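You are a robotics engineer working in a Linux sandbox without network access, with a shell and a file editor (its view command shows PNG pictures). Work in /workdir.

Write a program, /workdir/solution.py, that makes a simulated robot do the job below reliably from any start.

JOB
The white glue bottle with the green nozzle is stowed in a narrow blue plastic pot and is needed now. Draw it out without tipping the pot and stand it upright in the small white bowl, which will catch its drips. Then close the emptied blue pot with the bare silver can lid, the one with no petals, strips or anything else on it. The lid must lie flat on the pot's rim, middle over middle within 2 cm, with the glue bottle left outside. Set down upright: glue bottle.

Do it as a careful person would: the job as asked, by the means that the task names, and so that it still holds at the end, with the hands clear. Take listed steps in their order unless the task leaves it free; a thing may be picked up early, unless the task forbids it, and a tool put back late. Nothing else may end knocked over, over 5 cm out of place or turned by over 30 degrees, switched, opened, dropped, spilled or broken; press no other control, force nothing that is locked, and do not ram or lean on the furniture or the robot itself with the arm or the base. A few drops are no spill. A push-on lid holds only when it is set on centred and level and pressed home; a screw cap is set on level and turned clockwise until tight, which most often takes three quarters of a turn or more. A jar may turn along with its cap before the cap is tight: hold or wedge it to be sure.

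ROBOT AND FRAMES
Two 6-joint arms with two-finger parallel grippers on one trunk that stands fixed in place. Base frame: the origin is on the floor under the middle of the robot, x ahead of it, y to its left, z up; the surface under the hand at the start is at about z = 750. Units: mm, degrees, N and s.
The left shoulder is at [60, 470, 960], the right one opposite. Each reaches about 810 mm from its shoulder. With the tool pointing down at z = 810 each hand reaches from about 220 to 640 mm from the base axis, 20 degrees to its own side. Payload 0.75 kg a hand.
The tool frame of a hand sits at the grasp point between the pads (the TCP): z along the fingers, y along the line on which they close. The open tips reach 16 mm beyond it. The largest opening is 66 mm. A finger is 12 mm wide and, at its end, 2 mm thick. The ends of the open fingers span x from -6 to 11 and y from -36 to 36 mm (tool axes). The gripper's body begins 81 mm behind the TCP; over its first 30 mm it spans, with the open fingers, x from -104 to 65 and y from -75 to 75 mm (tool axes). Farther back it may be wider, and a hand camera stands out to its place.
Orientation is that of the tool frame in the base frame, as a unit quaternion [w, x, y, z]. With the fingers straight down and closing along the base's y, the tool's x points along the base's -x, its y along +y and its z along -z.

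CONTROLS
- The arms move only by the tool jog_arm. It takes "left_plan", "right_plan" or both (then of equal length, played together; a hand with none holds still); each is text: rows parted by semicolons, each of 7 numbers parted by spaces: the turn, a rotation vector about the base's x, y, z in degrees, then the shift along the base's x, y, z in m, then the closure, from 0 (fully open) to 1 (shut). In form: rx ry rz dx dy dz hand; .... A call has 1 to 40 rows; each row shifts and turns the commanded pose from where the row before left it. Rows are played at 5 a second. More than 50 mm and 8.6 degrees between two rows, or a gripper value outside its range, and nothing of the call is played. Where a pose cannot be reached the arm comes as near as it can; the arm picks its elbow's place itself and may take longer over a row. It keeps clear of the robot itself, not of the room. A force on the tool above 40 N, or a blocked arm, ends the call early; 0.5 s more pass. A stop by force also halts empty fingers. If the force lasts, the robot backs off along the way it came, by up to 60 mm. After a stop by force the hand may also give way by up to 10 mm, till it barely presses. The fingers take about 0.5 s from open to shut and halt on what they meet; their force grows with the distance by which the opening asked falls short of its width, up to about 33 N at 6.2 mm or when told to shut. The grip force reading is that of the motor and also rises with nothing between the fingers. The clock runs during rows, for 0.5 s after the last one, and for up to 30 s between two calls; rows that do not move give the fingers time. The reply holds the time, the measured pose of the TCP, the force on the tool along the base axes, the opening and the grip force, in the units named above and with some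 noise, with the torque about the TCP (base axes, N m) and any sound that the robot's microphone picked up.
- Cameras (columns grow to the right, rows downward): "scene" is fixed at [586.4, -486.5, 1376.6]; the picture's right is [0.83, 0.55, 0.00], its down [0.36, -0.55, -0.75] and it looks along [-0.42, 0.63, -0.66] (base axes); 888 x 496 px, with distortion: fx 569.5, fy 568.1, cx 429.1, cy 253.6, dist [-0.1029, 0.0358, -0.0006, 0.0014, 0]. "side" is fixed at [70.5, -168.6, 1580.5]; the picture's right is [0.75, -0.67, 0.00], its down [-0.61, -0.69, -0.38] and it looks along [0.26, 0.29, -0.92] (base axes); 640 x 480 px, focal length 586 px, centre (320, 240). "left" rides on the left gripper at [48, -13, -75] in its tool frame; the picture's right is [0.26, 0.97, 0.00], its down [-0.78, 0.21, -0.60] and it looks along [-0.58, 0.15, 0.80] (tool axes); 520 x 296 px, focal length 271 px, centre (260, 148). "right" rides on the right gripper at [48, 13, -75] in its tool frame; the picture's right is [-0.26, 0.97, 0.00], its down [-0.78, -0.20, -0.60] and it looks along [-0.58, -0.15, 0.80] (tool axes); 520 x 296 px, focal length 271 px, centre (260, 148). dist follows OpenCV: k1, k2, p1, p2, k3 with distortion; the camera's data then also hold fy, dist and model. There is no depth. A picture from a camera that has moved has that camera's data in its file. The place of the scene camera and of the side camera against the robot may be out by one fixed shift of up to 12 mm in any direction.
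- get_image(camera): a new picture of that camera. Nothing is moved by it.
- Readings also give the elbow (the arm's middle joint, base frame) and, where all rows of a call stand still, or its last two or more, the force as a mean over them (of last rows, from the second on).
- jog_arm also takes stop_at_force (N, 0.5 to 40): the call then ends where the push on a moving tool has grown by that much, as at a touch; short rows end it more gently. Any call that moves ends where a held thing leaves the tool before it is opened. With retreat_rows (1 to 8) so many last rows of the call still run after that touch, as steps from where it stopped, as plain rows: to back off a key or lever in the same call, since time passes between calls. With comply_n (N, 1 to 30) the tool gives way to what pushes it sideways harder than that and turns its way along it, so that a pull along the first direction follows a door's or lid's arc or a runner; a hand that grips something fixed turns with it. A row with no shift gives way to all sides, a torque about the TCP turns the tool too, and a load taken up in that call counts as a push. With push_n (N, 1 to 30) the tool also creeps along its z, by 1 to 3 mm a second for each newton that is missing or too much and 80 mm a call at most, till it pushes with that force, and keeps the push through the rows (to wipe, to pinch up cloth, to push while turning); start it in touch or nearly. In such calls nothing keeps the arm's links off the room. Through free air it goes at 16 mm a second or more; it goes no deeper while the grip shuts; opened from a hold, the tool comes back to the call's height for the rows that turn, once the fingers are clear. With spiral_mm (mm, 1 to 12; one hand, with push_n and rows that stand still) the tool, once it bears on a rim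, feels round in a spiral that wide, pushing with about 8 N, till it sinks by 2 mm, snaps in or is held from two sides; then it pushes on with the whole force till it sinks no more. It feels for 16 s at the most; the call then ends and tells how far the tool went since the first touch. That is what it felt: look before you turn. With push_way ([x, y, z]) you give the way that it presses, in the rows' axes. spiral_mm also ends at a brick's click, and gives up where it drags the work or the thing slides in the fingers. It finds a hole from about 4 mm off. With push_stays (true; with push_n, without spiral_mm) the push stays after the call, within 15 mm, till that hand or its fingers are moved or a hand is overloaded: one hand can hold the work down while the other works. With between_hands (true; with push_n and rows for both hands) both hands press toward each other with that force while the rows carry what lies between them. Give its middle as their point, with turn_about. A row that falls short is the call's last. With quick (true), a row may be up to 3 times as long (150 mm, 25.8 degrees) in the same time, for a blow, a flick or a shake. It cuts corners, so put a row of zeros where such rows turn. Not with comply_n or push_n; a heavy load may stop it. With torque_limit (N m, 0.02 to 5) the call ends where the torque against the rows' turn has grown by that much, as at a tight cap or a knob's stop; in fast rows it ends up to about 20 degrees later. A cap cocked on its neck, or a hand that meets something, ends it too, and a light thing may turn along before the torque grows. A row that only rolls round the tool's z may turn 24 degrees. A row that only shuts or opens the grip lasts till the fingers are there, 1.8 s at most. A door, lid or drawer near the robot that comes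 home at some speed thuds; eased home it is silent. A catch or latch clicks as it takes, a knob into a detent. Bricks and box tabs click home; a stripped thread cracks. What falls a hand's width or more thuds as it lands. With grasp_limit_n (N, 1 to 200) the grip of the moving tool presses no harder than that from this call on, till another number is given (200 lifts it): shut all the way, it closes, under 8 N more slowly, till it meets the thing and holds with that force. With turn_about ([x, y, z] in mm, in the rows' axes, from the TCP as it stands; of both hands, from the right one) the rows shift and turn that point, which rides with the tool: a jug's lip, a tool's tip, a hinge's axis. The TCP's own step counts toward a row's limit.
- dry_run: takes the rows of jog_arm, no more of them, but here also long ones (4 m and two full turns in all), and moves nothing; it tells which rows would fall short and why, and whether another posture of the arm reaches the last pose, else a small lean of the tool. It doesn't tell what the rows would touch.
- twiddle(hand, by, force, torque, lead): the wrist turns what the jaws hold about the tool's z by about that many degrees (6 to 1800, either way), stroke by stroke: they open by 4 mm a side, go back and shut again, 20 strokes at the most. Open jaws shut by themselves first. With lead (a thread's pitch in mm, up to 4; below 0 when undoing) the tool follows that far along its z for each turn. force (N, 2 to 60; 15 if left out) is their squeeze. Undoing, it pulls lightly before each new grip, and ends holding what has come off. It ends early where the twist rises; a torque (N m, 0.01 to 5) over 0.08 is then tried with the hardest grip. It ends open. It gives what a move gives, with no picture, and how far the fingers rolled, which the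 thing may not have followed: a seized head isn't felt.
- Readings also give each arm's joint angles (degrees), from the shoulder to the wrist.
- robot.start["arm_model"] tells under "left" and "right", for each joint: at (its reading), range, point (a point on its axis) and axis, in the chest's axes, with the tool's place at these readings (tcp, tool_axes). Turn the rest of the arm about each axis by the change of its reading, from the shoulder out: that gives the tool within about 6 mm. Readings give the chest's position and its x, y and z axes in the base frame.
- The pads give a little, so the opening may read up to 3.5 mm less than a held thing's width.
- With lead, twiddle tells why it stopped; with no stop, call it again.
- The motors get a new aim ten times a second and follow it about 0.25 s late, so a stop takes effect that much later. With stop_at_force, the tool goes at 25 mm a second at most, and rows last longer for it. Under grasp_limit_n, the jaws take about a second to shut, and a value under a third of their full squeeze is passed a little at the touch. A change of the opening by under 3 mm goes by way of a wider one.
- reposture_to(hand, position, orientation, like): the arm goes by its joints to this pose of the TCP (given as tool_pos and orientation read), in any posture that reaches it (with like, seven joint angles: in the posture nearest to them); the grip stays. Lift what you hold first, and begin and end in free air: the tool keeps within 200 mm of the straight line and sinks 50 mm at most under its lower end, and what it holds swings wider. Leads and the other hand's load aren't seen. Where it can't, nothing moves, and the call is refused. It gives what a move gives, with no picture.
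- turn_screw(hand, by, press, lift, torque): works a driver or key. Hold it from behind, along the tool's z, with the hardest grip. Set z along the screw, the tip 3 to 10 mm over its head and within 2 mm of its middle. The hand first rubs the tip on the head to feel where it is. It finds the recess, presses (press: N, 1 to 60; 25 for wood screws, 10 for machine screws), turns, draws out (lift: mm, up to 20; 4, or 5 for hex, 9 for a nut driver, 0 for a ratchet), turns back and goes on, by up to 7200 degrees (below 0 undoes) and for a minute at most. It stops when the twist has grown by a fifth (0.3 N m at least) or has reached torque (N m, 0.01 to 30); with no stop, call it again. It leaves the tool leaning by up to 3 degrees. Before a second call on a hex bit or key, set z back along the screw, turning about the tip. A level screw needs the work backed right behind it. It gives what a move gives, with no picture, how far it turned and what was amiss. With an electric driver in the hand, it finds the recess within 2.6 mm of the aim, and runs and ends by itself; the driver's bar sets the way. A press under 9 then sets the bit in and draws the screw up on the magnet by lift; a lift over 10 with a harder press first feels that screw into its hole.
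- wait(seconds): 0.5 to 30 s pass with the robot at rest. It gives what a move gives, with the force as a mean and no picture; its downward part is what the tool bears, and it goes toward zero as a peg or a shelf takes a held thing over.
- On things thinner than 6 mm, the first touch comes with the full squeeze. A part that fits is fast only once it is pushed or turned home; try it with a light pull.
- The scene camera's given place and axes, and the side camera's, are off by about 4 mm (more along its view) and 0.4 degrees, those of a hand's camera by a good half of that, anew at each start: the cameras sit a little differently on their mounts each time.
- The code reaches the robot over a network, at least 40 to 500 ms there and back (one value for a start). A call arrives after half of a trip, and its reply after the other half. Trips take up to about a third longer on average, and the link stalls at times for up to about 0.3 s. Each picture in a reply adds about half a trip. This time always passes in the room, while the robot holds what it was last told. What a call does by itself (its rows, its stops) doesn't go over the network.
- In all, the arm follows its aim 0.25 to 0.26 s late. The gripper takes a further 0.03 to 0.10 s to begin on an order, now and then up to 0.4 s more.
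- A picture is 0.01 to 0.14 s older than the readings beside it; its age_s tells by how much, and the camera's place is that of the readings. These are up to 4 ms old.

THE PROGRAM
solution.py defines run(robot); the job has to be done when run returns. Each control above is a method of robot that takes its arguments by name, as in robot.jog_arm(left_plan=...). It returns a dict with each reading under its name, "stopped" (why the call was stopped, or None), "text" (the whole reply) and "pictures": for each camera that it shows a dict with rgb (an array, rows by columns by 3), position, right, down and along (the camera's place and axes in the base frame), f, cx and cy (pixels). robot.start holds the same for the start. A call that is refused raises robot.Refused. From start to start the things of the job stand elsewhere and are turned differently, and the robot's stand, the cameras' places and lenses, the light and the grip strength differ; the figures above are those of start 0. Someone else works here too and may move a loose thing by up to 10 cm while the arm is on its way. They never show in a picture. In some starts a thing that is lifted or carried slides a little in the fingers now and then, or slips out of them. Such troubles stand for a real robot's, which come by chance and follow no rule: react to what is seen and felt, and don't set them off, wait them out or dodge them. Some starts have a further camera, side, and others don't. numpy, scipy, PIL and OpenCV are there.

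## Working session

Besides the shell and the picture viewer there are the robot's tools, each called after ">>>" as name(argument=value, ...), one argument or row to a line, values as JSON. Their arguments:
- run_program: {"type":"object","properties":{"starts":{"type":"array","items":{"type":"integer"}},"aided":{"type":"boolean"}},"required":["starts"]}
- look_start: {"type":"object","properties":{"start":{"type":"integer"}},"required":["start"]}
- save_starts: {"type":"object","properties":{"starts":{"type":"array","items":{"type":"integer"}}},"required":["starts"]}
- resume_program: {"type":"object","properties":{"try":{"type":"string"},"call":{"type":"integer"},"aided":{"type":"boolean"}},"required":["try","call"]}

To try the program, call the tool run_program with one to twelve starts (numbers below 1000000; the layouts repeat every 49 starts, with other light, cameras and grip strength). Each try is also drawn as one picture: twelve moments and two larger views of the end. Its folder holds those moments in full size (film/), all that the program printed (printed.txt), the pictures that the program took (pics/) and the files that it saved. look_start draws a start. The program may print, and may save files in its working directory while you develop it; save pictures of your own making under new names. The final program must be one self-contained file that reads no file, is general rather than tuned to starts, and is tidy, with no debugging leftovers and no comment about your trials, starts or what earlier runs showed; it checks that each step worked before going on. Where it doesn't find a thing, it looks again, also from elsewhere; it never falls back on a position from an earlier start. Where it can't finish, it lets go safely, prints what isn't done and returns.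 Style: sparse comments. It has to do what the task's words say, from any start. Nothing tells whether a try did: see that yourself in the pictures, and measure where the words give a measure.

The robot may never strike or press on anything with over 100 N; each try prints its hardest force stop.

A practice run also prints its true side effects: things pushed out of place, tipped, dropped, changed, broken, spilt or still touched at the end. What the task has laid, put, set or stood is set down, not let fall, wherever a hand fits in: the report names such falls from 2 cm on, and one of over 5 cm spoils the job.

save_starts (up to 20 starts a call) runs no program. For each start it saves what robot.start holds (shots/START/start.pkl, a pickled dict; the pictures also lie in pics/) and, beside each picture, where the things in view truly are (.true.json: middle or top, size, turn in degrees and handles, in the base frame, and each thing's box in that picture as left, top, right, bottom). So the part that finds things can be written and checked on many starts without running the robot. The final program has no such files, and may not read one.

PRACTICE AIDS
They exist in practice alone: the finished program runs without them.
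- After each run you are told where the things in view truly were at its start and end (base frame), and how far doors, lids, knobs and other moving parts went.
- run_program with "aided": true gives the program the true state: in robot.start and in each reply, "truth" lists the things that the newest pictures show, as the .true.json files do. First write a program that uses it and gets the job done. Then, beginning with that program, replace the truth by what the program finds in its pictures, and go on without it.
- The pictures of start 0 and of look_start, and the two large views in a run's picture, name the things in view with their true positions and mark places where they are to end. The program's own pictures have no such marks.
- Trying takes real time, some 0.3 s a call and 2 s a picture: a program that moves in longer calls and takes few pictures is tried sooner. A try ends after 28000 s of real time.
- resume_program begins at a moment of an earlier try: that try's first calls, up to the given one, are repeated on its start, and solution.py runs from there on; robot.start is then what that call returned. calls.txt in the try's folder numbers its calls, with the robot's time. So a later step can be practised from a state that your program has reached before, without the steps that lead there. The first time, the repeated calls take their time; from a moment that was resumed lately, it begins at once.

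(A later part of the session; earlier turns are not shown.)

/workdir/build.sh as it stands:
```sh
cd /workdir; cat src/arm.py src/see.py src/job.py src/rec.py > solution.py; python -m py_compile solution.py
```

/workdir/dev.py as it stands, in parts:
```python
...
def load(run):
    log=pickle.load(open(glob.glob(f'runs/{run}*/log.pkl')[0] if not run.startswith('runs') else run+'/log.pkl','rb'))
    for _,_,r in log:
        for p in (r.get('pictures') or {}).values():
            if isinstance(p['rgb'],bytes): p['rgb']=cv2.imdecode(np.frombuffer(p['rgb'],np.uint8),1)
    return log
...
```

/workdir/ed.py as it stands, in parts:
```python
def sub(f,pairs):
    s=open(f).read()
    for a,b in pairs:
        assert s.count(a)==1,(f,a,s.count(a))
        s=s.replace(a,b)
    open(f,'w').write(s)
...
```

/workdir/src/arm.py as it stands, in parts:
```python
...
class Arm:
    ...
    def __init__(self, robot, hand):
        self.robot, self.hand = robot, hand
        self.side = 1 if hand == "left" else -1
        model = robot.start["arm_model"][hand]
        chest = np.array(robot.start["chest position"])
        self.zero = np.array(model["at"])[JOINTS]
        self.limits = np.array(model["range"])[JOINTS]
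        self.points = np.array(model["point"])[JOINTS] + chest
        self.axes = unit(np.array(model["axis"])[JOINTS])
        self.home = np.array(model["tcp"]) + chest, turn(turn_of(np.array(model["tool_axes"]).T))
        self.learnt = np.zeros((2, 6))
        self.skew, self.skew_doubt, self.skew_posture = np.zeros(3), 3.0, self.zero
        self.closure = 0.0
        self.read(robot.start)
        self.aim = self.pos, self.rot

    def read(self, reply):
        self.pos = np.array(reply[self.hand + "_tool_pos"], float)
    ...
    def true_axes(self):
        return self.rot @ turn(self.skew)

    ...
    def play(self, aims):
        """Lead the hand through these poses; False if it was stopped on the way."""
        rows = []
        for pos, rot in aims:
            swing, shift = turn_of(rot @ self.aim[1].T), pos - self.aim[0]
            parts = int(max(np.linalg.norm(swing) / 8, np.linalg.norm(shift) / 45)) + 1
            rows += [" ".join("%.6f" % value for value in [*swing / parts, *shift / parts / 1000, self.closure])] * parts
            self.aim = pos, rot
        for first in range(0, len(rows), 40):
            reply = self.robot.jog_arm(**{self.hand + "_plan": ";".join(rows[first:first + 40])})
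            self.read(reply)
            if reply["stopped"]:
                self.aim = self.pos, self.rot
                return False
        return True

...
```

```bash
cd /workdir && sed -n 281,530p src/job.py; cat src/rec.py
```

```text
            for pitch, roll, hop, spot in product((15, 30, 45), (0, 180), (10, 45), spots):
                collars = foot + parts * (spot - foot) + hop * np.sin(np.pi * parts) ** 0.5 * UP + FOOT * frames[:, :, 2]
                axes = frames @ tool_axes(0, pitch, roll)
                gaps = clearance(collars[:, None] + hand @ axes.transpose(0, 2, 1), [*near, *bounds, (foot, 2000, TABLE)])
                room = clearance(collars[:, None] - np.array([[40], [75], [FOOT]]) * frames[:, None, :, 2], near + bounds) - 27
                crowding = (np.maximum(22 - gaps, 0) ** 2).sum() + (parts[:, 0] * np.maximum(15 - room, 0) ** 2).sum()
                if gaps.min() > 0:
                    options.append((crowding + 0.3 * abs(swing) + abs(pitch - 30) + hop + apart(spot, foot) / 2, collars, axes))
        for cost, collars, axes in sorted(options, key=lambda option: option[0])[:400]:
            poses = list(zip(collars - axes @ PAD, axes))
            poses = [(poses[0][0] + up * UP, axes[0]) for up in (200, 100)] + poses + [(poses[-1][0] + 90 * UP, axes[-1])]
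            for roll in (-120, 0, 120):
                posture, reached = arm.solve(*poses[0], np.r_[LOOKING_POSTURE[:5], roll])
                if reached and arm.follows(poses, posture):
                    note("raising", "%.0f" % cost, posture, collars[-1], axes[-1][:, 2] * 100, axes[-1][2, 0])  #D
                    return posture, collars, axes
        raise Trouble("the fallen bottle lies where the hand can't get at it")

    def raise_bottle(self, bottle):
        """Stand a fallen bottle on the table, from where it can be taken as from the pot."""
        arm = self.left
        posture, collars, axes = self.plan_raising(bottle)
        if not arm.swing_to(collars[0] - axes[0] @ PAD + 200 * UP, axes[0], [posture]):
            raise Trouble("the left arm can't turn to the fallen bottle")
        arm.grip(0.2)
        for height, within in ((90, 15), (45, 6), (18, 3), (0, 3)):
            self.approach(bottle, height * UP, axes[0], PAD, within)
        try:
            arm.grip(0.5, 1)
            for collar, rot in zip(collars[1:] + bottle.place - collars[0], axes[1:]):
                if not self.has_bottle or arm.width > 32:
                    raise Trouble("the fingers have no hold on the fallen bottle")
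                arm.go(collar, rot, 10, 12, PAD)
        finally:
            if self.has_bottle:
                arm.lower(60)
            note("raised", arm.point(PAD))  #D
            self.places[BOTTLE.name] = arm.point(PAD)
            arm.grip(COLLAR_GRIP, 0.5, 0.2)

    def stand_bottle(self):
        """One step on toward the bottle standing in the bowl; True once it is seen to stand there."""
        if self.has_bottle:
            self.park_bottle()
        if self.bottle_set:
            self.bottle_set = self.stands_in_bowl(self.locate(BOTTLE, self.inspect_bottle))
            return self.bottle_set
        bowl = self.locate(BOWL, self.inspect_bowl)
        self.approach(bowl, 165 * UP, facing(bowl.place), PAD, 15)
        bottle = self.locate(BOTTLE, self.inspect_bottle)
        self.places.setdefault(POT.name, np.r_[self.places[BOTTLE.name][:2], POT.height])
        if lean_of(bottle.axis) > 25:
            self.raise_bottle(bottle)
        else:
            self.take_bottle(bottle, 35 if apart(bottle.place, bowl.place) < 30 else 130)
            self.set_bottle(bowl.place)
        return False

    # The lid

    def watch_pot(self, thing, guess):
        """Settle the left hand's camera where it sees the pot and the room above it."""
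        arm, axes = self.left, facing(guess, 25)
        if not arm.reaches(guess - axes @ SIGHT, axes):
            return None
        self.glide(guess - axes @ (SIGHT + [0, 50, 50]), axes)
        pot = None
        for beyond in (50, -50, 0):
            if pot:
                arm.go(pot.place, axes, 25, 8, SIGHT + [0, beyond, beyond])
            pot = pot or Track(arm, thing, guess, [20, 20, 8])
            if not pot.update(self.look("left"), thing.proof):
                return None
        return pot

    def lid_over(self, pot, view, offset, spread):
        """The lid as the watching camera sees it near this offset from the pot's rim."""
        lid = Track(self.left, LID, pot.place + offset, spread, 5, learns=False)
        if not lid.update(view, 0.4):
            raise Trouble("the lid doesn't show at the pot")
        return lid

    def check_pot(self, pot, lid, view):
        view.hide([view.hull(*lid.local(view, lid.state), [(52, 0)])[0]], 0.35)
        if not pot.update(view, 0.35):
            raise Trouble("the pot is no longer where it was")

    def resting_offset(self, pot, lid, height):
        """Where the lid is against the pot if it lies so far above the rim; that spares judging its distance."""
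        eye = self.left.point(EYE)
        return eye + (lid.place - eye) * (pot.place[2] + height - eye[2]) / (lid.place[2] - eye[2]) - pot.place

    def inspect_lid(self, thing, guess):
        arm, axes = self.right, tool_axes(self.lid_azimuth, 15, 90)
        spot = guess + turn(self.lid_azimuth * UP) @ [-130, 70, 150]
        arm.rise(spot[2])
        if arm.true_axes[2, 1] > 0.8 and arm.reaches(spot, axes):
            arm.go(spot, axes, 25, 10)
        elif not arm.swing_to(spot, axes, LEVEL_POSTURES):
            return None
        lid = Track(arm, thing, guess, [20, 20, 15])
        return lid if lid.update(self.look("right"), thing.proof) and abs(lid.place[2] - thing.height) < 28 else None

    def take_lid(self, lid):
        """Pinch the lid's overhanging edge, a little high, so that it is lifted rather than pressed down."""
        arm, axes, way = self.right, tool_axes(self.lid_azimuth, 5, 90), turn(self.lid_azimuth * UP)
        grasp = way @ [-(HELD_LID - TIPS)[2], 0, 7]
        arm.grip(0.5)
        for back, aside, up, within in ((55, 50, 60, 12), (35, 30, 18, 5), (26, 0, 0, 3)):
            self.approach(lid, grasp + way @ [-back, aside, up], axes, TIPS, within)
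        self.right_shift = lid.place - self.places[LID.name]
        arm.go(lid.place + grasp, axes, 6, 2, TIPS)
        note("pinch", arm.point(TIPS) - lid.place - grasp)  #D
        arm.grip(0.8, 1, 1)
        if not self.has_lid:
            self.release_lid()
            raise Trouble("the fingers missed the lid")
        self.pinch_pose = arm.pos, arm.true_axes
        note("pinched", arm.width)  #D

    def release_lid(self):
        arm = self.right
        arm.grip(0.8, 0.5)
        arm.go(arm.pos - 32 * heading(bearing(arm.rot[:, 2])), arm.true_axes, 8, 5)
        arm.rise(arm.pos[2] + 130)

    def plan_carry(self, start, goal):
        """An azimuth, pitch and carrying height that keep lid and hand clear of the jar, the bowl and the bottle."""
        bowl = self.places[BOWL.name]
        obstacles = [(self.jar, 28, LID.height), (bowl, 50, BOWL.height), (bowl, 28, BOTTLE.height), (bowl, 12, BOTTLE.height + 40)]
        load = np.r_[hand_points(-1) - HELD_LID, 47.5 * np.insert(RAYS[::3], 1, 0, 1)]
        options = []
        for azimuth, pitch, height in product(range(20, 135, 10), (4, 10), (100, 160)):
            axes = tool_axes(azimuth, pitch, 90)
            if all(self.right.reaches(goal + up * UP - tool_axes(azimuth + 5, pitch, 90) @ HELD_LID, tool_axes(azimuth + 5, pitch, 90))
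                   for up in (0, height)):
                poses = [(goal, axes), (goal - 30 * heading(azimuth), axes)]
                poses += [(start + part * (goal - start) + height * UP, tool_axes(azimuth + (1 - part) * (self.lid_azimuth - azimuth), pitch, 90))
                          for part in np.linspace(0, 1, 10)]
                gap = clearance(np.vstack([middle + load @ rot.T for middle, rot in poses]), obstacles)
                options.append((min(gap, 35) - 0.2 * abs(azimuth - 85) - 0.8 * pitch - 0.1 * height, gap, azimuth, pitch, height))
        if not options:
            raise Trouble("the pot is out of the right hand's reach")
        note("plan", np.array(max(options)))  #D
        return max(options)[2:]

    def set_lid(self, pot):
        arm = self.right
        start, goal = np.r_[self.places[LID.name][:2], POT.height], self.places[POT.name]
        azimuth, pitch, height = self.plan_carry(start, goal)
        axes, wanted = tool_axes(azimuth, pitch, 90), -7 * heading(azimuth)
        arm.go(start + self.right_shift + height * UP, arm.true_axes, 8, 10, HELD_LID)
        for up in sorted({height, 100}, reverse=True):
            arm.go(goal + self.right_shift + wanted + up * UP, axes, 15, 10, HELD_LID)
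        view = self.look("left")
        lid = self.lid_over(pot, view, wanted + 100 * UP, [15, 15, 10])
        self.check_pot(pot, lid, view)
        offset = lid.place - pot.place
        note("  offset", offset)  #D
        for up, within in ((100, 15), (45, 8), (22, 4)):
            for _ in range(5):
                if apart(offset, wanted) < within and offset[2] < up + 20 - (up < 100) * 12:
                    break
                before = arm.pos
                arm.go(arm.pos + wanted + up * UP - offset, axes, 10, 2)
                offset = self.lid_over(pot, self.look("left"), offset + arm.pos - before, [4, 4, 4]).place - pot.place
                note("  offset", offset)  #D
        for _ in range(4):
            before = arm.pos
            if not arm.lower(50) or not self.has_lid:
                raise Trouble("the lid didn't come to rest on the pot")
            lid = self.lid_over(pot, self.look("left"), offset + arm.pos - before, [4, 4, 4])
            offset = lid.place - pot.place
            miss = (wanted - self.resting_offset(pot, lid, 1 + 0.4 * pitch)) * [1, 1, 0]
            note("liddown", offset, miss)  #D
            if np.linalg.norm(miss) < 6.5 and miss @ heading(azimuth) > -4.5:
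                break
            before = arm.pos
            arm.go(arm.pos + 12 * UP, axes, 10, 4)
            arm.go(before + miss + 12 * UP, axes, 10, 1.5)
            offset = offset + arm.pos - before
        self.release_lid()
        self.places[LID.name], self.lid_azimuth = goal, azimuth

    def check_lid(self, pot):
        view = self.look("left")
        lid = self.lid_over(pot, view, np.zeros(3), [8, 8, 6])
        self.check_pot(pot, lid, view)
        offset = self.resting_offset(pot, lid, 1)
        note("closes", offset, lid.place - pot.place, lid.axis * 57)  #D
        if np.linalg.norm(offset) > 16 or abs(lid.place[2] - pot.place[2]) > 22 or lid.axis[2] < np.cos(np.radians(9)):
            raise Trouble("the lid doesn't lie flat on the middle of the pot")

    def close_pot(self):
        if self.has_lid:
            self.right.rise(LID.height + 120)
            self.right.go(self.pinch_pose[0] + 120 * UP, self.pinch_pose[1], 15, 15)
            pot = self.locate(POT, self.watch_pot)
        else:
            lid = self.locate(LID, self.inspect_lid)
            pot = self.locate(POT, self.watch_pot)
            if self.jar is None or apart(self.places[LID.name], self.places[POT.name]) > 60:
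                self.jar = self.places[LID.name]
            self.take_lid(lid)
        self.set_lid(pot)
        self.check_lid(pot)
        return True

    # The whole job

    def begin(self):
        self.right.go(np.array([330.0, -380, 1050]), tool_axes(20, 90, 0), 40, 20)
        self.take_stock(BOTTLE, BOWL, LID)

    def let_go(self):
        """Put down whatever is still held, and lift the hands clear."""
        left, right = self.left, self.right
        if self.has_lid:
            right.rise(LID.height + 120)
            for up in (120, 15):
                right.go(self.pinch_pose[0] + up * UP, self.pinch_pose[1], 12, 5)
            right.lower(40)
            self.release_lid()
        if self.has_bottle:
            self.park_bottle()
        for arm in (left, right):
            arm.rise(1000)


def run(robot):
    job = Job(robot)
    undone = ["standing the glue bottle in the bowl", "closing the pot with the lid"]
    try:
        job.begin()
        persist(job.stand_bottle, 12)
        first = undone.pop(0)
        job.take_stock(POT, LID)
        persist(job.close_pot, 4)
        undone = [first]
        persist(job.stand_bottle, 6)
    except (Trouble, robot.Refused) as trouble:
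        print("Not done: %s (%s)." % (" and ".join(undone), trouble))
    try:
        job.let_go()
    except (Trouble, robot.Refused) as trouble:
        print("The hands aren't clear: %s." % trouble)


import pickle as _pickle
_run = run
_notes = open('notes.txt', 'w')
def note(*a):
    print('#%d' % (len(_REC[0].log) - 1) if _REC else '', *a, file=_notes, flush=True)
_REC = []
class _Rec:
    def __init__(s, robot):
        s._r = robot; s.start = robot.start; s.Refused = robot.Refused; s.log = [('start', {}, robot.start)]; s.last = {}; s.truth = {}; s.notes = {}
        s._note(robot.start)
    def _note(s, r):
        for t in r.get('truth') or []:
            if t['name'] in ('glue bottle', 'plastic pot', 'bowl', 'bare can lid', 'bead jar', 'glue bottle collar'):
                s.truth[t['name']] = t
                key = (tuple(t['centre']), t['tilt'])
                old = s.last.get(t['name'])
                if t['name'] != 'glue bottle collar' and (old is None or np.abs(np.array(old[0]) - key[0]).max() > 1 or abs(old[1] - key[1]) > 1):
                    note('      TRUE', t['name'], t['centre'], 'tilt', t['tilt'], 'yaw', t['yaw']); s.last[t['name']] = key
    def __getattr__(s, name):
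        f = getattr(s._r, name)
        def call(**k):
            r = f(**k); s.log.append((name, k, r)); s._note(r)
            if 'sound' in r['text'] or 'heard' in r['text']: note('      SOUND', len(s.log) - 1, [l for l in r['text'].split('\n') if 'sound' in l or 'heard' in l])
            if r.get('stopped'): note('      STOP', len(s.log) - 1, r['stopped'])
            return r
        return call
def run(robot):
    np.set_printoptions(precision=1, suppress=True, linewidth=200)
    rec = _Rec(robot); _REC.append(rec)
    try: _run(rec)
    finally:
        for _, _, r in rec.log:
            for p in (r.get('pictures') or {}).values():
                if 'rgb' in p and not isinstance(p['rgb'], bytes): p['rgb'] = cv2.imencode('.png', p['rgb'])[1].tobytes()
        _pickle.dump(rec.log, open('log.pkl', 'wb'))

DROPS = []
_set = Job.set_bottle
def _dropping(self, place):
    if DROPS:
        part = DROPS.pop(0); arm = self.left
        if part is None: part = np.random.default_rng(int(abs(self.robot.start['left_tool_pos'][0]) * 10)).uniform(0.25, 0.8)
        here = arm.point(self.foot); goal = here + part * (place - here) * [1, 1, 0]
        arm.aim = (arm.aim[0], arm.aim[1])
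        arm.go(goal, self.holding_upright(goal), 20, 15, self.foot)
        arm.closure = 0.4; arm.play([(arm.aim[0] + (place - here) * [0.08, 0.08, 0], arm.aim[1])] * 2); arm.grip(0.4, 0.4)
        raise Trouble('forced drop %.2f' % part)
    _set(self, place)
Job.set_bottle = _dropping
```

```bash
cd /workdir && ls runs | tail -30; diff runs/017_start24/solution.py runs/018_start24/solution.py | head -220
```

```text
014_start14
014_start2
014_start3
014_start4
015_start15
015_start16
015_start17
015_start18
015_start19
015_start20
015_start21
015_start22
015_start3
015_start4
016_start15
016_start16
016_start21
016_start22
016_start3
017_start15
017_start16
017_start18
017_start23
017_start24
017_start3
018_start15
018_start16
018_start18
018_start23
018_start24
137,138c137,138
<     def travel(self, pos, rot, speed=25, learn=True):
<         """One straight pass to a pose, at so many mm a row."""
---
>     def line(self, pos, rot, speed):
>         """Poses on the straight way from here to a pose, so many mm apart."""
141,143c141,146
<         path = [self.solve(self.pos, self.rot, self.angles)[0]]
<         for part in np.arange(1, count + 1) / count:
<             path.append(self.solve(self.pos + part * (pos - self.pos), turn(part * swing) @ self.rot, path[-1])[0])
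---
>         return [(self.pos + part * (pos - self.pos), turn(part * swing) @ self.rot) for part in np.linspace(0, 1, count + 1)]
> 
>     def travel(self, pos, rot, speed=25, learn=True):
>         path = []
>         for pose in self.line(pos, rot, speed):
>             path.append(self.solve(*pose, path[-1] if path else self.angles)[0])
146,147c149,150
<         for row in range(1, count + 1):
<             ahead = path[min(row + 1, count)]
---
>         for row in range(1, len(path)):
>             ahead = path[min(row + 1, len(path) - 1)]
233a237,238
> HELD = BOTTLE._replace(outlines=[Outline([(8.3, 9), (7.6, 15), (2.3, 37)], "green", 0.25, 2.2), BOTTLE.outlines[1],
>                                  Outline([(2, 37)], "light green", 0.12, 1.0)])
253a259
>             "light green": np.log(rgb.mean(2) + 0.03) - np.clip(8 * (rgb[..., 0] - 0.9 * rgb[..., 1]), 0, 1),
263c269
<     def hide(self, polygons):
---
>     def hide(self, polygons, share):
269c275
<         self.share = 0.35
---
>         self.share = share
383,384c389,391
<     def __init__(self, arm, thing, place, spread, lean=0.3, axis=UP):
<         self.arm, self.thing, self.frame = arm, thing, leaning(bearing(axis), lean_of(axis))
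---
>     def __init__(self, arm, thing, place, spread, lean=0.3, axis=UP, learns=True):
>         self.arm, self.thing, self.learns = arm, thing, learns
>         self.frame = leaning(bearing(axis), lean_of(axis))
386c393
<         self.doubt = min(np.hypot(arm.skew_doubt, arm.skew_drift(arm.skew_posture)), 3.0)
---
>         self.doubt = min(np.hypot(arm.skew_doubt, arm.skew_drift(arm.skew_posture)), 3.0) if learns else 0.05
458,459c465,467
<         self.arm.skew, self.arm.skew_posture = state[5:], self.posture
<         self.arm.skew_doubt = 0.5 + np.sqrt(np.diag(cover)[5:].mean())
---
>         if self.learns:
>             self.arm.skew, self.arm.skew_posture = state[5:], self.posture
>             self.arm.skew_doubt = 0.5 + np.sqrt(np.diag(cover)[5:].mean())
473c481
< ROUND_COLLAR, COLLAR_GRIP = 1 - 43 / 66, 1 - 23.5 / 66
---
> ROUND_COLLAR, COLLAR_GRIP = 1 - 43 / 66, 1 - 22.5 / 66
529,530c537,538
<         self.foot = np.zeros(3)
<         self.bowl = self.jar = self.right_shift = self.pinch_pose = None
---
>         self.foot, self.spine = np.zeros(3), UP
>         self.jar = self.right_shift = self.pinch_pose = None
536c544
<         return self.left.closure >= COLLAR_GRIP and self.left.width > 24.6
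---
>         return self.left.closure >= COLLAR_GRIP and self.left.width > 23.5
553a562,565
>     def note_hold(self, bottle):
>         undo = self.left.true_axes.T
>         self.foot[:], self.spine = undo @ (bottle.place - FOOT * bottle.axis - self.left.pos), undo @ bottle.axis
> 
555c567
<         """See where the bottle now hangs in the fingers, then leave it and them out of the picture."""
---
>         """See how the bottle now hangs in the fingers, then leave it and them out of the picture."""
557c569
<         bottle = Track(arm, BOTTLE, arm.point(self.foot) + FOOT * UP, [2, 2, 12], 1.0)
---
>         bottle = Track(arm, HELD, arm.point(self.foot + FOOT * self.spine), [2, 2, 12], 3, arm.true_axes @ self.spine, learns=False)
559c571
<             self.foot[:] = arm.true_axes.T @ (bottle.place - FOOT * bottle.axis - arm.pos)
---
>             self.note_hold(bottle)
562,563c574,575
<         view.hide([*FINGERS, view.hull(centres[0], axes[0], [(5, 36), (16, 9), (16, -9)])[0],
<                    *view.hull(centres, axes, [(15, -26), (15, -FOOT)])[0]])
---
>         view.hide([*FINGERS, view.hull(centres[0], axes[0], [(4, 37), (14.5, 9), (14.5, -9)])[0],
>                    *view.hull(centres, axes, [(11, -26), (11, -FOOT)])[0]], 0.2)
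581c593
<         """Take the left hand up, then over the table to a pose for looking."""
---
>         """Take the empty left hand up, then over the table to a pose for looking."""
584,586c596,597
<         if not self.has_bottle:
<             arm.closure = 0.0
<         if np.abs(arm.angles - LOOKING_POSTURE)[3:].max() < 80 and abs(arm.rot[2, 1]) < 0.2 and arm.rot[2, 0] > 0.3:
---
>         arm.closure = 0.0
>         if arm.angles[4:].min() > 0 and arm.follows(arm.line(spot, axes, 50), arm.angles):
590a602,604
>     def views(self):
>         return [self.look(camera) for camera in [*self.fixed, "left"]]
> 
594c608
<         return [self.look(camera) for camera in [*self.fixed, "left"]]
---
>         return self.views()
597,601c611
<         """A picture from above a place, or from beside it where a held bottle would hide it."""
<         spot = np.r_[place[:2], 985]
<         if self.has_bottle:
<             spot += facing(place) @ [0, -90, 0] - 55 * heading(bearing(facing(place)[:, 2]))
<         spot -= max(apart(spot, SHOULDER) - 720, 0) * heading(bearing(spot - SHOULDER))
---
>         spot = np.r_[place[:2], 985] - max(apart(place, SHOULDER) - 720, 0) * heading(bearing(place - SHOULDER))
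672c682
<     def take_bottle(self, bottle):
---
>     def take_bottle(self, bottle, lift):
674d683
<         self.bottle_set = False
676c685
<         depth = 27 if self.flat_faces_on(bottle) else 9
---
>         depth = 22 if self.flat_faces_on(bottle) else 9
680c689
<         self.foot[:] = arm.true_axes.T @ (bottle.place - FOOT * bottle.axis - arm.pos)
---
>         self.note_hold(bottle)
687c696
<         arm.go(arm.pos + (35 if apart(bottle.place, self.bowl.place) < 30 else 130) * UP, arm.true_axes, 6, 10)
---
>         arm.go(arm.pos + lift * UP, arm.true_axes, 6, 10)
690,694c699,727
<     def set_bottle(self):
<         arm, place = self.left, self.bowl.place
<         axes = facing(place)
<         arm.go(np.r_[place[:2], arm.point(self.foot)[2]], axes, 20, 15, self.foot)
<         bowl = Track(arm, BOWL, place, [8, 8, 6])
---
>     def holding_upright(self, place):
>         """Axes for the hand at a place in which the held bottle is upright."""
>         level = turn(np.degrees(np.cross(self.left.true_axes @ self.spine, UP))) @ self.left.true_axes
>         return turn((bearing(facing(place)[:, 2]) - bearing(level[:, 2])) * UP) @ level
> 
>     def carry_bottle(self, place):
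>         arm = self.left
>         arm.go(np.r_[place[:2], arm.point(self.foot)[2]], self.holding_upright(place), 20, 15, self.foot)
> 
>     def park_bottle(self):
>         """Stand the held bottle on a free part of the table."""
>         arm = self.left
>         arm.rise(985)
>         self.places[BOWL.name] = (self.guesses(BOWL, self.views()) or [self.places[BOWL.name]])[0]
>         spots = np.array([(x, y, TABLE) for x in range(260, 421, 40) for y in range(-60, 261, 40)])
>         spot = spots[clearance(spots[:, None] * [1, 1, 0], self.obstacles()).argmax()]
>         self.carry_bottle(spot)
>         for height in (55, 20):
>             arm.go(spot + height * UP, self.holding_upright(spot), 12, 8, self.foot)
>             self.look("left")
>         if not arm.lower(60):
>             raise Trouble("the bottle didn't come to rest on the table")
>         self.places[BOTTLE.name] = spot + FOOT * UP
>         arm.grip(0.5, ROUND_COLLAR)
> 
>     def set_bottle(self, place):
>         arm = self.left
>         self.carry_bottle(place)
>         bowl = Track(arm, BOWL, place, [6, 6, 4])
696c729
<             self.approach(bowl, height * UP, axes, self.foot, within)
---
>             self.approach(bowl, height * UP, self.holding_upright(place), self.foot, within)
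737d769
<         self.bottle_set = False
759,770c791,804
<         if self.has_bottle or not self.bowl:
<             self.bowl = self.locate(BOWL, self.inspect_bowl)
<         if not self.has_bottle:
<             bottle = self.locate(BOTTLE, self.inspect_bottle)
<             self.places.setdefault(POT.name, np.r_[self.places[BOTTLE.name][:2], POT.height])
<             if self.bottle_set and self.stands_in_bowl(bottle):
<                 return True
<             if lean_of(bottle.axis) > 25:
<                 self.raise_bottle(bottle)
<                 return False
<             self.take_bottle(bottle)
<         self.set_bottle()
---
>         if self.has_bottle:
>             self.park_bottle()
>         if self.bottle_set:
>             self.bottle_set = self.stands_in_bowl(self.locate(BOTTLE, self.inspect_bottle))
>             return self.bottle_set
>         bowl = self.locate(BOWL, self.inspect_bowl)
>         self.approach(bowl, 165 * UP, facing(bowl.place), PAD, 15)
>         bottle = self.locate(BOTTLE, self.inspect_bottle)
>         self.places.setdefault(POT.name, np.r_[self.places[BOTTLE.name][:2], POT.height])
>         if lean_of(bottle.axis) > 25:
>             self.raise_bottle(bottle)
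>         else:
>             self.take_bottle(bottle, 35 if apart(bottle.place, bowl.place) < 30 else 130)
>             self.set_bottle(bowl.place)
792,793c826
<         self.left.skew_doubt = 0.05
<         lid = Track(self.left, LID, pot.place + offset, spread, 5)
---
>         lid = Track(self.left, LID, pot.place + offset, spread, 5, learns=False)
799c832
<         view.hide([view.hull(*lid.local(view, lid.state), [(52, 0)])[0]])
---
>         view.hide([view.hull(*lid.local(view, lid.state), [(52, 0)])[0]], 0.35)
940,946c973
<             spots = np.array([(x, y, TABLE + 15.0) for x in range(260, 421, 40) for y in range(-60, 261, 40)])
<             spot = spots[clearance(spots[:, None] - 200 * UP, self.obstacles()).argmax()]
<             self.glide(np.r_[spot[:2], 990], facing(spot))
<             self.look("left")
```

```bash
cd /workdir && cat > t_ang.py <<'E'
import pickle,sys,numpy as np
np.set_printoptions(precision=1,suppress=True,linewidth=200)
log=pickle.load(open('runs/%s/log.pkl'%sys.argv[1],'rb'))
a,b=int(sys.argv[2]),int(sys.argv[3]); h=sys.argv[4] if len(sys.argv)>4 else 'left'
for i,(n,k,r) in list(enumerate(log))[a:b]:
    if h+'_tool_pos' in r: print(i,n,np.array(r[h+'_tool_pos']),np.array(r[h+'_joint angles']),r.get('stopped'), np.array(r[h+'_ft_force']), r[h+'_width'])
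print(log[0][2]['arm_model'][h]['range'])
E
python t_ang.py 018_start24 0 32; python t_ang.py 017_start24 0 26; head -30 runs/017_start24/notes.txt
```

```text
0 start [ 323.9  144.  1006. ] [51.  12.6  0.  83.9  0.  84.1 50.9] None [-0.4  0.1 -0.2] 66.0
1 jog_arm [ 323.8  143.9 1006.1] [51.  12.6  0.  83.9  0.  84.1 50.9] None [-0.9  2.8 -1. ] 66.0
2 jog_arm [ 398.8   60.  1046.8] [ 43.3  15.9   0.   77.7  22.5  60.2 135.5] None [10.5 -9.9  1.3] 66.0
6 jog_arm [306.9 102.  990.8] [ 47.2   1.6   0.  108.2  28.5  46.1 124.6] None [ 11.7 -11.2   0.7] 66.0
8 jog_arm [305.8 102.9 971.7] [ 46.9   2.7   0.  111.   31.7  42.8 120.8] None [ 0.4 -1.8  7.3] 66.0
10 jog_arm [472.2  42.1 988.7] [ 39.5  30.3   0.   66.4  23.8  57.2 134.5] None [-15.6  12.4  -4.3] 66.0
12 jog_arm [466.9  47.4 922.9] [ 39.5  31.9   0.   76.4  27.4  46.8 128.2] None [ 2.  -0.9  5.9] 66.0
14 jog_arm [466.9  47.8 921.5] [ 39.5  32.    0.   76.5  27.4  46.7 128.2] None [-3.2  2.9  3.6] 42.9
15 jog_arm [471.1  51.2 892. ] [ 38.6  34.3   0.   78.7  31.4  43.2 124.1] None [ 0.9 -1.2  6.2] 42.9
16 jog_arm [472.7  50.3 892.1] [ 38.5  34.7   0.   78.1  31.6  43.6 124. ] None [-6.5  5.1  4. ] 42.9
17 jog_arm [472.1  51.  890.1] [ 38.4  34.7   0.   78.6  31.9  43.2 123.6] None [11.7 -8.9 -0.4] 42.9
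19 jog_arm [472.1  50.5 895.8] [ 38.7  34.    0.   78.7  30.9  42.9 124.4] None [14.6 -9.7 -4.5] 42.9
20 jog_arm [472.9  51.2 891.1] [ 38.6  34.3   0.   79.   31.1  42.3 124. ] None [-1.3  1.   4.7] 42.9
21 jog_arm [470.5  53.6 889. ] [ 38.5  34.3   0.   79.2  31.1  43.  124. ] None [ 6.8 -5.7 -1.7] 42.9
23 jog_arm [473.5  52.9 894.7] [ 38.6  33.8   0.   79.3  30.8  42.2 124.4] None [ 14.9 -10.3  -4.6] 42.9
24 jog_arm [472.6  53.2 890. ] [ 38.6  34.1   0.   79.5  30.7  41.9 124.3] None [-7.2  5.7  2.4] 42.9
25 jog_arm [475.7  49.2 898.6] [ 38.6  34.1   0.   78.1  30.9  42.6 124.1] None [-7.4  4.1 -4.2] 42.9
27 jog_arm [473.1  50.7 893. ] [ 38.8  34.    0.   79.3  30.6  41.6 124.6] None [ 18.2 -13.1  -3.9] 42.9
28 jog_arm [472.7  51.8 894.6] [ 38.8  33.6   0.   79.7  30.8  41.5 124.5] None [ 16.3 -13.9  -3. ] 42.9
29 jog_arm [470.9  51.4 892.6] [ 38.8  33.9   0.   79.4  31.1  42.2 124.1] None [-12.9   9.1   0.5] 42.9
31 jog_arm [473.4  53.1 892.4] [ 38.7  33.7   0.   79.9  30.4  41.2 125. ] None [ 18.1 -13.4  -4.5] 42.9
[[-175.0, 175.0], [-104.0, 70.0], [0.0, 0.0], [2.0, 178.0], [-175.0, 175.0], [-105.0, 126.0], [-175.0, 175.0]]
0 start [ 323.9  144.  1006. ] [51.  12.6  0.  83.9  0.  84.1 50.9] None [-0.4  0.1 -0.2] 66.0
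1 jog_arm [ 323.8  143.9 1006.1] [51.  12.6  0.  83.9  0.  84.1 50.9] None [-1.   2.9 -1. ] 66.0
2 reposture_to [ 396.3   61.6 1032.2] [ 42.8  16.3   0.   79.9  24.5  59.2 132.8] None [-12.4   9.1  -3. ] 66.0
6 jog_arm [304.5  99.8 985.1] [ 46.9   2.2   0.  109.   31.4  45.5 121.9] None [ 12.7 -10.7  -1.6] 66.0
8 jog_arm [470.2  40.8 983.5] [ 39.4  30.1   0.   68.2  25.7  55.5 132. ] None [-15.7  11.7  -3.3] 66.0
10 jog_arm [464.6  45.8 918.9] [ 39.6  31.8   0.   77.9  29.4  45.2 125.2] None [ 2.9 -1.3  5.8] 66.0
12 jog_arm [470.8  47.4 924.6] [ 38.4  32.3   0.   76.3  31.5  46.9 124.3] None [-15.3  10.8  -0.8] 66.0
14 jog_arm [471.4  47.4 924.9] [ 38.3  32.3   0.   76.2  31.6  46.9 124. ] None [-9.   6.4  1.2] 43.0
15 jog_arm [470.5  49.  890. ] [ 38.5  34.5   0.   79.3  33.2  42.3 121.6] None [ 3.2 -0.8  7.1] 43.0
16 jog_arm [471.7  47.9 893.7] [ 38.5  34.5   0.   78.5  32.9  42.9 122.2] None [-7.   6.3 -2.4] 43.0
17 jog_arm [470.5  47.7 891.6] [ 38.5  34.5   0.   79.1  33.6  42.4 121.1] None [ 5.4 -2.9 -0.5] 43.0
19 jog_arm [470.5  48.2 856.2] [ 38.8  37.5   0.   80.7  35.   38.4 118.9] None [ 3.1 -1.4  6. ] 43.0
20 jog_arm [472.5  46.5 855.4] [ 38.8  38.    0.   80.   35.1  38.3 118.8] None [-14.3  10.2   2.8] 43.0
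21 jog_arm [471.2  47.3 855.5] [ 38.8  37.8   0.   80.5  35.5  38.3 118.1] None [ 16.5 -14.   -4.3] 43.0
23 jog_arm [472.5  50.9 856.6] [ 38.4  37.1   0.   82.   37.3  36.9 115.3] None [ 15.4 -13.7  -5.3] 43.0
25 jog_arm [472.7  51.3 857.1] [ 38.3  37.    0.   82.1  37.3  36.8 115.3] None [ 12.8 -10.3  -6. ] 36.3
[[-175.0, 175.0], [-104.0, 70.0], [0.0, 0.0], [2.0, 178.0], [-175.0, 175.0], [-105.0, 126.0], [-175.0, 175.0]]
       TRUE glue bottle [470.0, 40.0, 812.0] tilt 0 yaw -90.0
       TRUE bare can lid [380.0, -160.0, 836.0] tilt 0 yaw -90.0
       TRUE plastic pot [470.0, 40.0, 796.0] tilt 0 yaw -90.0
       TRUE bowl [309.0, 101.0, 769.0] tilt 0 yaw -160.0
       TRUE bead jar [380.0, -160.0, 792.0] tilt 0 yaw -90.0
#5 survey glue bottle [470.  40. 865.] 0.46
#5 survey white bowl [306. 100. 787.] 2.08
#5 survey white bowl [ 402. -164.  787.] 0.32
#5 survey bare can lid [ 378. -160.  836.] 1.37
#7   see left white bowl 0.84 [306.7  95.  796.3   0.    0.    0.1  -0.3   0. ] way 0
#9   see left glue bottle 0.63 [467.2  37.9 862.    0.   -0.   -0.8  -0.4  -0.6] way 0
#11   see left glue bottle 0.69 [472.7  40.5 865.2   0.   -0.    0.5  -0.8   1. ] way 65
#11   miss [-6.1 -1.8 -5.7]
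#13   see left glue bottle 0.70 [472.   40.2 865.8   0.   -0.1   0.1  -0.6   0.9] way 9
#13   miss [ 0.3 -0.3 -0.4]
#13 flat [40. 50. 93. 71.]
#18   see left glue bottle 0.62 [472.8  40.6 867.1   0.1  -0.1  -0.4  -0.    0.9] way 33
#18   miss [-0.8 -0.5 -1.7]
#22   see left glue bottle 0.68 [473.2  42.8 869.5   0.1  -0.2  -0.9  -1.5   0. ] way 36
#22   miss [-0.7 -2.6 -1.4]
#24   see left glue bottle 0.71 [474.   41.9 869.7   0.1  -0.2  -1.5  -1.2   1.6] way 4
#24   miss [-0.1  1.7 -0.3]
#24 grip [-48.7   0.6  85.4]
#26 gripped 26.4
#27       TRUE glue bottle [475.0, 40.0, 939.0] tilt 0 yaw -84.0
#27 lifted 26.3
#28       TRUE glue bottle [306.0, 93.0, 937.0] tilt 1 yaw -93.0
#29       TRUE glue bottle [303.0, 94.0, 869.0] tilt 1 yaw -94.0
#30   see left glue bottle 0.61 [307.3  93.7 926.9   0.    0.   -1.2  -0.3   2.3] way 0
#30   hold [-49.3   0.2  86.5]
```

```bash
cd /workdir && cat ed.py | head -30 && python - <<'E'
from ed import *
sub('src/arm.py', """        self.aim = self.pos, self.rot

    def read""", """        self.aim, self.aim_known = (self.pos, self.rot), False

    def read""")
sub('src/arm.py', """                self.aim = self.pos, self.rot
                return False""", """                self.aim, self.aim_known = (self.pos, self.rot), False
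                return False""")
sub('src/arm.py', """            self.aim = pos, rot
            return True""", """            self.aim, self.aim_known = (pos, rot), True
            return True""")
sub('src/job.py', "if arm.angles[4:].min() > 0 and arm.follows", "if arm.aim_known and arm.angles[4:].min() > 0 and arm.follows")
sub('src/job.py', "if arm.true_axes[2, 1] > 0.8 and arm.reaches", "if arm.aim_known and arm.true_axes[2, 1] > 0.8 and arm.reaches")
E
sh build.sh; cat rep.py
```

```text
def sub(f,pairs):
    s=open(f).read()
    for a,b in pairs:
        assert s.count(a)==1,(f,a,s.count(a))
        s=s.replace(a,b)
    open(f,'w').write(s)
def between(f,a,b,new):
    s=open(f).read();assert s.count(a)==1,(a,s.count(a));i=s.index(a);j=s.index(b,i) if b else len(s)
    open(f,'w').write(s[:i]+new+s[j:])
"""compact report of runs: python rep.py 012 [more]"""
import sys,re,glob,pickle,numpy as np
np.set_printoptions(precision=0,suppress=True,linewidth=200)
def truths(log):
    T={};out=[]
    for n,k,r in log:
        for t in r.get('truth') or []: T[t['name']]=t
        out.append(dict(T))
    return out
I=lambda v:'('+','.join('%d'%round(x) for x in v)+')'
def rep(run):
    log=pickle.load(open(run+'/log.pkl','rb'));TT=truths(log);notes=open(run+'/notes.txt').read().split('\n')
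    c=lambda i,n:np.array(TT[i][n]['centre'],float)
    out=run.split('start')[-1].rjust(3);mins={};seen=set()
    aided='glue bottle' in TT[-1]
    for l in notes:
        m=re.match(r'#(\d+) +(\S+)(.*)',l)
        if not m: continue
        i,w,rest=int(m[1]),m[2],m[3]
        if w=='see':
            q=re.match(r' (\w+) (.*?) (\d\.\d\d)',rest);mins.setdefault(q[1][0]+q[2].split()[-1],[]).append(float(q[3]))
        if w in('TROUBLE','STOP','guess') and out.count('[')<7:
            rest=rest.replace('stopped in ','').replace('the ','').replace(' hand','');out+=f' [{i}{rest[:40]}]'
        if not aided: continue
        if w=='lifted': out+=f" t{TT[i]['glue bottle']['tilt']}"
        if w=='liddown': out+=f" ld{I((c(i,'bare can lid')-c(i,'plastic pot'))[:2])}"
        if w=='plan': out+=' plan'+I([float(x) for x in rest.strip(' []').split()][1:])
        if w=='down':
            col,b=c(i,'glue bottle collar'),c(i,'glue bottle');out+=f" foot{I((col+(b-col)*111/53-c(i,'bowl'))[:2])}"
    if aided:
        e=len(log)-1;T=TT[e]
        out+=f" END bot{I(c(e,'glue bottle')-c(e,'bowl'))}t{T['glue bottle']['tilt']} lid{I(c(e,'bare can lid')-c(e,'plastic pot'))}t{T['bare can lid']['tilt']}"
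        for n in('plastic pot','bowl','bead jar'):
            first=next(t[n] for t in TT if n in t);d=np.linalg.norm(c(e,n)-first['centre']);y=(T[n]['yaw']-first['yaw']+180)%360-180
            if d>5 or abs(y)>8 or T[n]['tilt']>2: out+=f" {n.split()[-1]}:{d:.0f}mm,{y:.0f}deg,t{T[n]['tilt']}"
    out+=' | '+' '.join(f'{k}{sorted(v)[1 if k=="lbowl" and len(v)>1 else 0]:.2f}'.replace('0.','.') for k,v in mins.items())
    print(out)
if __name__=='__main__':
  for p in sys.argv[1:]:
    for run in sorted(glob.glob(f'runs/{p}*'),key=lambda r:int(r.split('start')[-1])): rep(run)Traceback (most recent call last):
  File "<stdin>", line 2, in <module>
TypeError: sub() takes 2 positional arguments but 3 were given
```

>>> run_program(
  starts=[24,16],
  aided=true,
)

```text
start 24: the program ran to its end; ended at 837 s after 470 calls; force stops 0; side effects: none; picture: runs/019_start24/film.png
truly, at the start (base frame, mm): glue bottle middle [470.0, 40.0, 812.0], turned -90.0 degrees; bead bowl top [309.0, 101.0, 757.0], turned -160.0 degrees; bare can lid middle [380.0, -160.0, 836.0], turned -90.0 degrees; plastic pot middle [470.0, 40.0, 796.0], turned -90.0 degrees; glue nozzle middle [470.0, 40.0, 883.0], turned to 180.0 degrees (shut 0.0, open 180.0); glue bottle collar middle [470.0, 40.0, 865.0], turned -90.0 degrees; bowl middle [309.0, 101.0, 769.0], turned -160.0 degrees; bead jar middle [380.0, -160.0, 792.0], turned -90.0 degrees; hot glue stick middle [531.0, 388.0, 884.0], slid to 0.0 (shut 0.0, open 44.0); paper rose middle [601.0, 120.0, 802.0], turned -90.0 degrees; paper scrap middle [624.0, 150.0, 790.0]; paper scrap middle [642.0, 125.0, 790.0]; tassel stand middle [672.0, 117.0, 838.0], turned -90.0 degrees; glue gun middle [621.0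, 404.0, 838.0], turned 10.0 degrees; wiping cloth middle [649.0, 203.0, 751.0]; paper rose middle [666.0, -4.0, 801.0], turned -90.0 degrees
truly, at the end (base frame, mm): glue bottle middle [470.0, 40.0, 812.0], turned -90.0 degrees; bead bowl top [309.0, 101.0, 757.0], turned -160.0 degrees; bare can lid middle [380.0, -160.0, 836.0], turned -90.0 degrees; plastic pot middle [470.0, 40.0, 796.0], turned -90.0 degrees; glue nozzle middle [470.0, 40.0, 883.0], turned to 180.0 degrees (shut 0.0, open 180.0); glue bottle collar middle [470.0, 40.0, 865.0], turned -90.0 degrees; paper rose middle [601.0, 120.0, 802.0], turned -90.0 degrees; tassel stand middle [672.0, 117.0, 838.0], turned -90.0 degrees; paper scrap middle [642.0, 125.0, 790.0]; paper rose middle [666.0, -4.0, 801.0], turned -90.0 degrees; bowl middle [309.0, 101.0, 769.0], turned -160.0 degrees; paper sheet middle [583.0, -99.0, 750.0]; pencil middle [697.0, -40.0, 793.0], turned 68.0 degrees; bead jar middle [380.0, -160.0, 792.0], turned -90.0 degrees; wiping cloth middle [649.0, 203.0, 751.0]; paper scrap middle [718.0, 156.0, 790.0]
truly, parts that move: glue nozzle turns from 0 (shut) to 180 (open) degrees: 180 at the start, 180 to 180 on the way, 180 at the end; hot glue stick slides from 0 (shut) to 44 (open) mm: 0 at the start, 0 to 0 on the way, 0 at the end
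Not done: standing the glue bottle in the bowl and closing the pot with the lid (the hand won't line up with the glue bottle).

start 16: the program ran to its end; ended at 1035 s after 508 calls; force stops 0; side effects: none; picture: runs/019_start16/film.png
truly, at the start (base frame, mm): glue bottle middle [470.0, -10.0, 812.0], turned -90.0 degrees; bead bowl top [273.0, -5.0, 757.0], turned -116.0 degrees; bare can lid middle [380.0, -210.0, 836.0], turned -90.0 degrees; plastic pot middle [470.0, -10.0, 796.0], turned -90.0 degrees; glue nozzle middle [470.0, -10.0, 883.0], turned to 180.0 degrees (shut 0.0, open 180.0); glue bottle collar middle [470.0, -10.0, 865.0], turned -90.0 degrees; bowl middle [273.0, -5.0, 769.0], turned -116.0 degrees; bead jar middle [380.0, -210.0, 792.0], turned -90.0 degrees; hot glue stick middle [531.0, 338.0, 884.0], slid to 0.0 (shut 0.0, open 44.0); paper rose middle [601.0, 70.0, 802.0], turned -90.0 degrees; glue gun switch middle [571.0, 345.0, 907.0], slid to 0.0 (shut 0.0, open 12.0); paper scrap middle [624.0, 100.0, 790.0]; paper scrap middle [642.0, 75.0, 790.0]; tassel stand middle [672.0, 67.0, 838.0], turned -90.0 degrees; glue gun middle [621.0, 354.0, 838.0], turned 10.0 degrees; wiping cloth middle [649.0, 153.0, 751.0]
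truly, at the end (base frame, mm): glue bottle middle [427.0, 271.0, 808.0], turned -58.0 degrees; bead bowl top [273.0, -5.0, 757.0], turned -116.0 degrees; bare can lid middle [380.0, -210.0, 836.0], turned -90.0 degrees; plastic pot middle [470.0, -8.0, 796.0], turned -89.0 degrees; glue nozzle middle [427.0, 271.0, 879.0], turned to 180.0 degrees (shut 0.0, open 180.0); glue bottle collar middle [427.0, 271.0, 861.0], turned -58.0 degrees; hot glue stick middle [531.0, 338.0, 884.0], slid to 0.0 (shut 0.0, open 44.0); glue gun switch middle [571.0, 345.0, 907.0], slid to 0.0 (shut 0.0, open 12.0); glue gun middle [621.0, 354.0, 838.0], turned 10.0 degrees; glue gun trigger middle [616.0, 353.0, 849.0], slid to -0.0 (shut 0.0, open 10.0); battery pack middle [600.0, 350.0, 761.0], turned 10.0 degrees; bead jar middle [380.0, -210.0, 792.0], turned -90.0 degrees; paper rose middle [601.0, 70.0, 802.0], turned -90.0 degrees; water bowl middle [290.0, 510.0, 778.0], turned -90.0 degrees; paper scrap middle [624.0, 100.0, 790.0]; sponge middle [475.0, 550.0, 766.0]
truly, parts that move: glue nozzle turns from 0 (shut) to 180 (open) degrees: 180 at the start, 180 to 180 on the way, 180 at the end; hot glue stick slides from 0 (shut) to 44 (open) mm: 0 at the start, 0 to 0 on the way, 0 at the end; glue gun switch slides from 0 (shut) to 12 (open) mm: 0 at the start, 0 to 0 on the way, 0 at the end; glue gun trigger slides from 0 (shut) to 10 (open) mm: -0 at the start, -0 to -0 on the way, -0 at the end
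Not done: standing the glue bottle in the bowl and closing the pot with the lid (the hand won't line up with the glue bottle).
```

```bash
cd /workdir && python - <<'E'
from ed import *
sub('src/arm.py', [("""        self.aim = self.pos, self.rot

    def read""", """        self.aim, self.aim_known = (self.pos, self.rot), False

    def read"""),("""                self.aim = self.pos, self.rot
                return False""", """                self.aim, self.aim_known = (self.pos, self.rot), False
                return False"""),("""            self.aim = pos, rot
            return True""", """            self.aim, self.aim_known = (pos, rot), True
            return True""")])
sub('src/job.py', [("if arm.angles[4:].min() > 0 and arm.follows", "if arm.aim_known and arm.angles[4:].min() > 0 and arm.follows"),
("if arm.true_axes[2, 1] > 0.8 and arm.reaches", "if arm.aim_known and arm.true_axes[2, 1] > 0.8 and arm.reaches")])
E
sh build.sh; grep -c aim_known solution.py; grep -n "TROUBLE\|grip\|lifted\|down\|hold" runs/019_start16/notes.txt | head -20; rm -rf runs/018_*/pics runs/019_*/pics; df -h . | tail -1
```

```text
5
30:#41 TROUBLE the hand won't line up with the glue bottle
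50:#76 TROUBLE the hand won't line up with the glue bottle
72:#117 TROUBLE the hand won't line up with the glue bottle
92:#153 TROUBLE the hand won't line up with the glue bottle
112:#190 TROUBLE the hand won't line up with the glue bottle
134:#231 TROUBLE the hand won't line up with the glue bottle
154:#268 TROUBLE the hand won't line up with the glue bottle
174:#305 TROUBLE the hand won't line up with the glue bottle
194:#341 grip [-50.7   2.7  89.5]
195:#343 gripped 26.0
198:#344 lifted 25.8
204:#349   hold [-47.2   4.   90.6]
209:#353   hold [-47.8   4.3  90.2]
215:#357   hold [-48.1   4.6  90.5]
220:#361   hold [-48.4   4.5  90.8]
226:#365   hold [-48.3   4.3  90.6]
231:#369   hold [-48.4   3.8  90.6]
237:#373   hold [-48.5   4.1  90.8]
240:#373 TROUBLE the hand won't line up with the white bowl
243:#377   hold [-47.    3.7  90. ]
/dev/vda        252G  3.2G   78G   4% /
```

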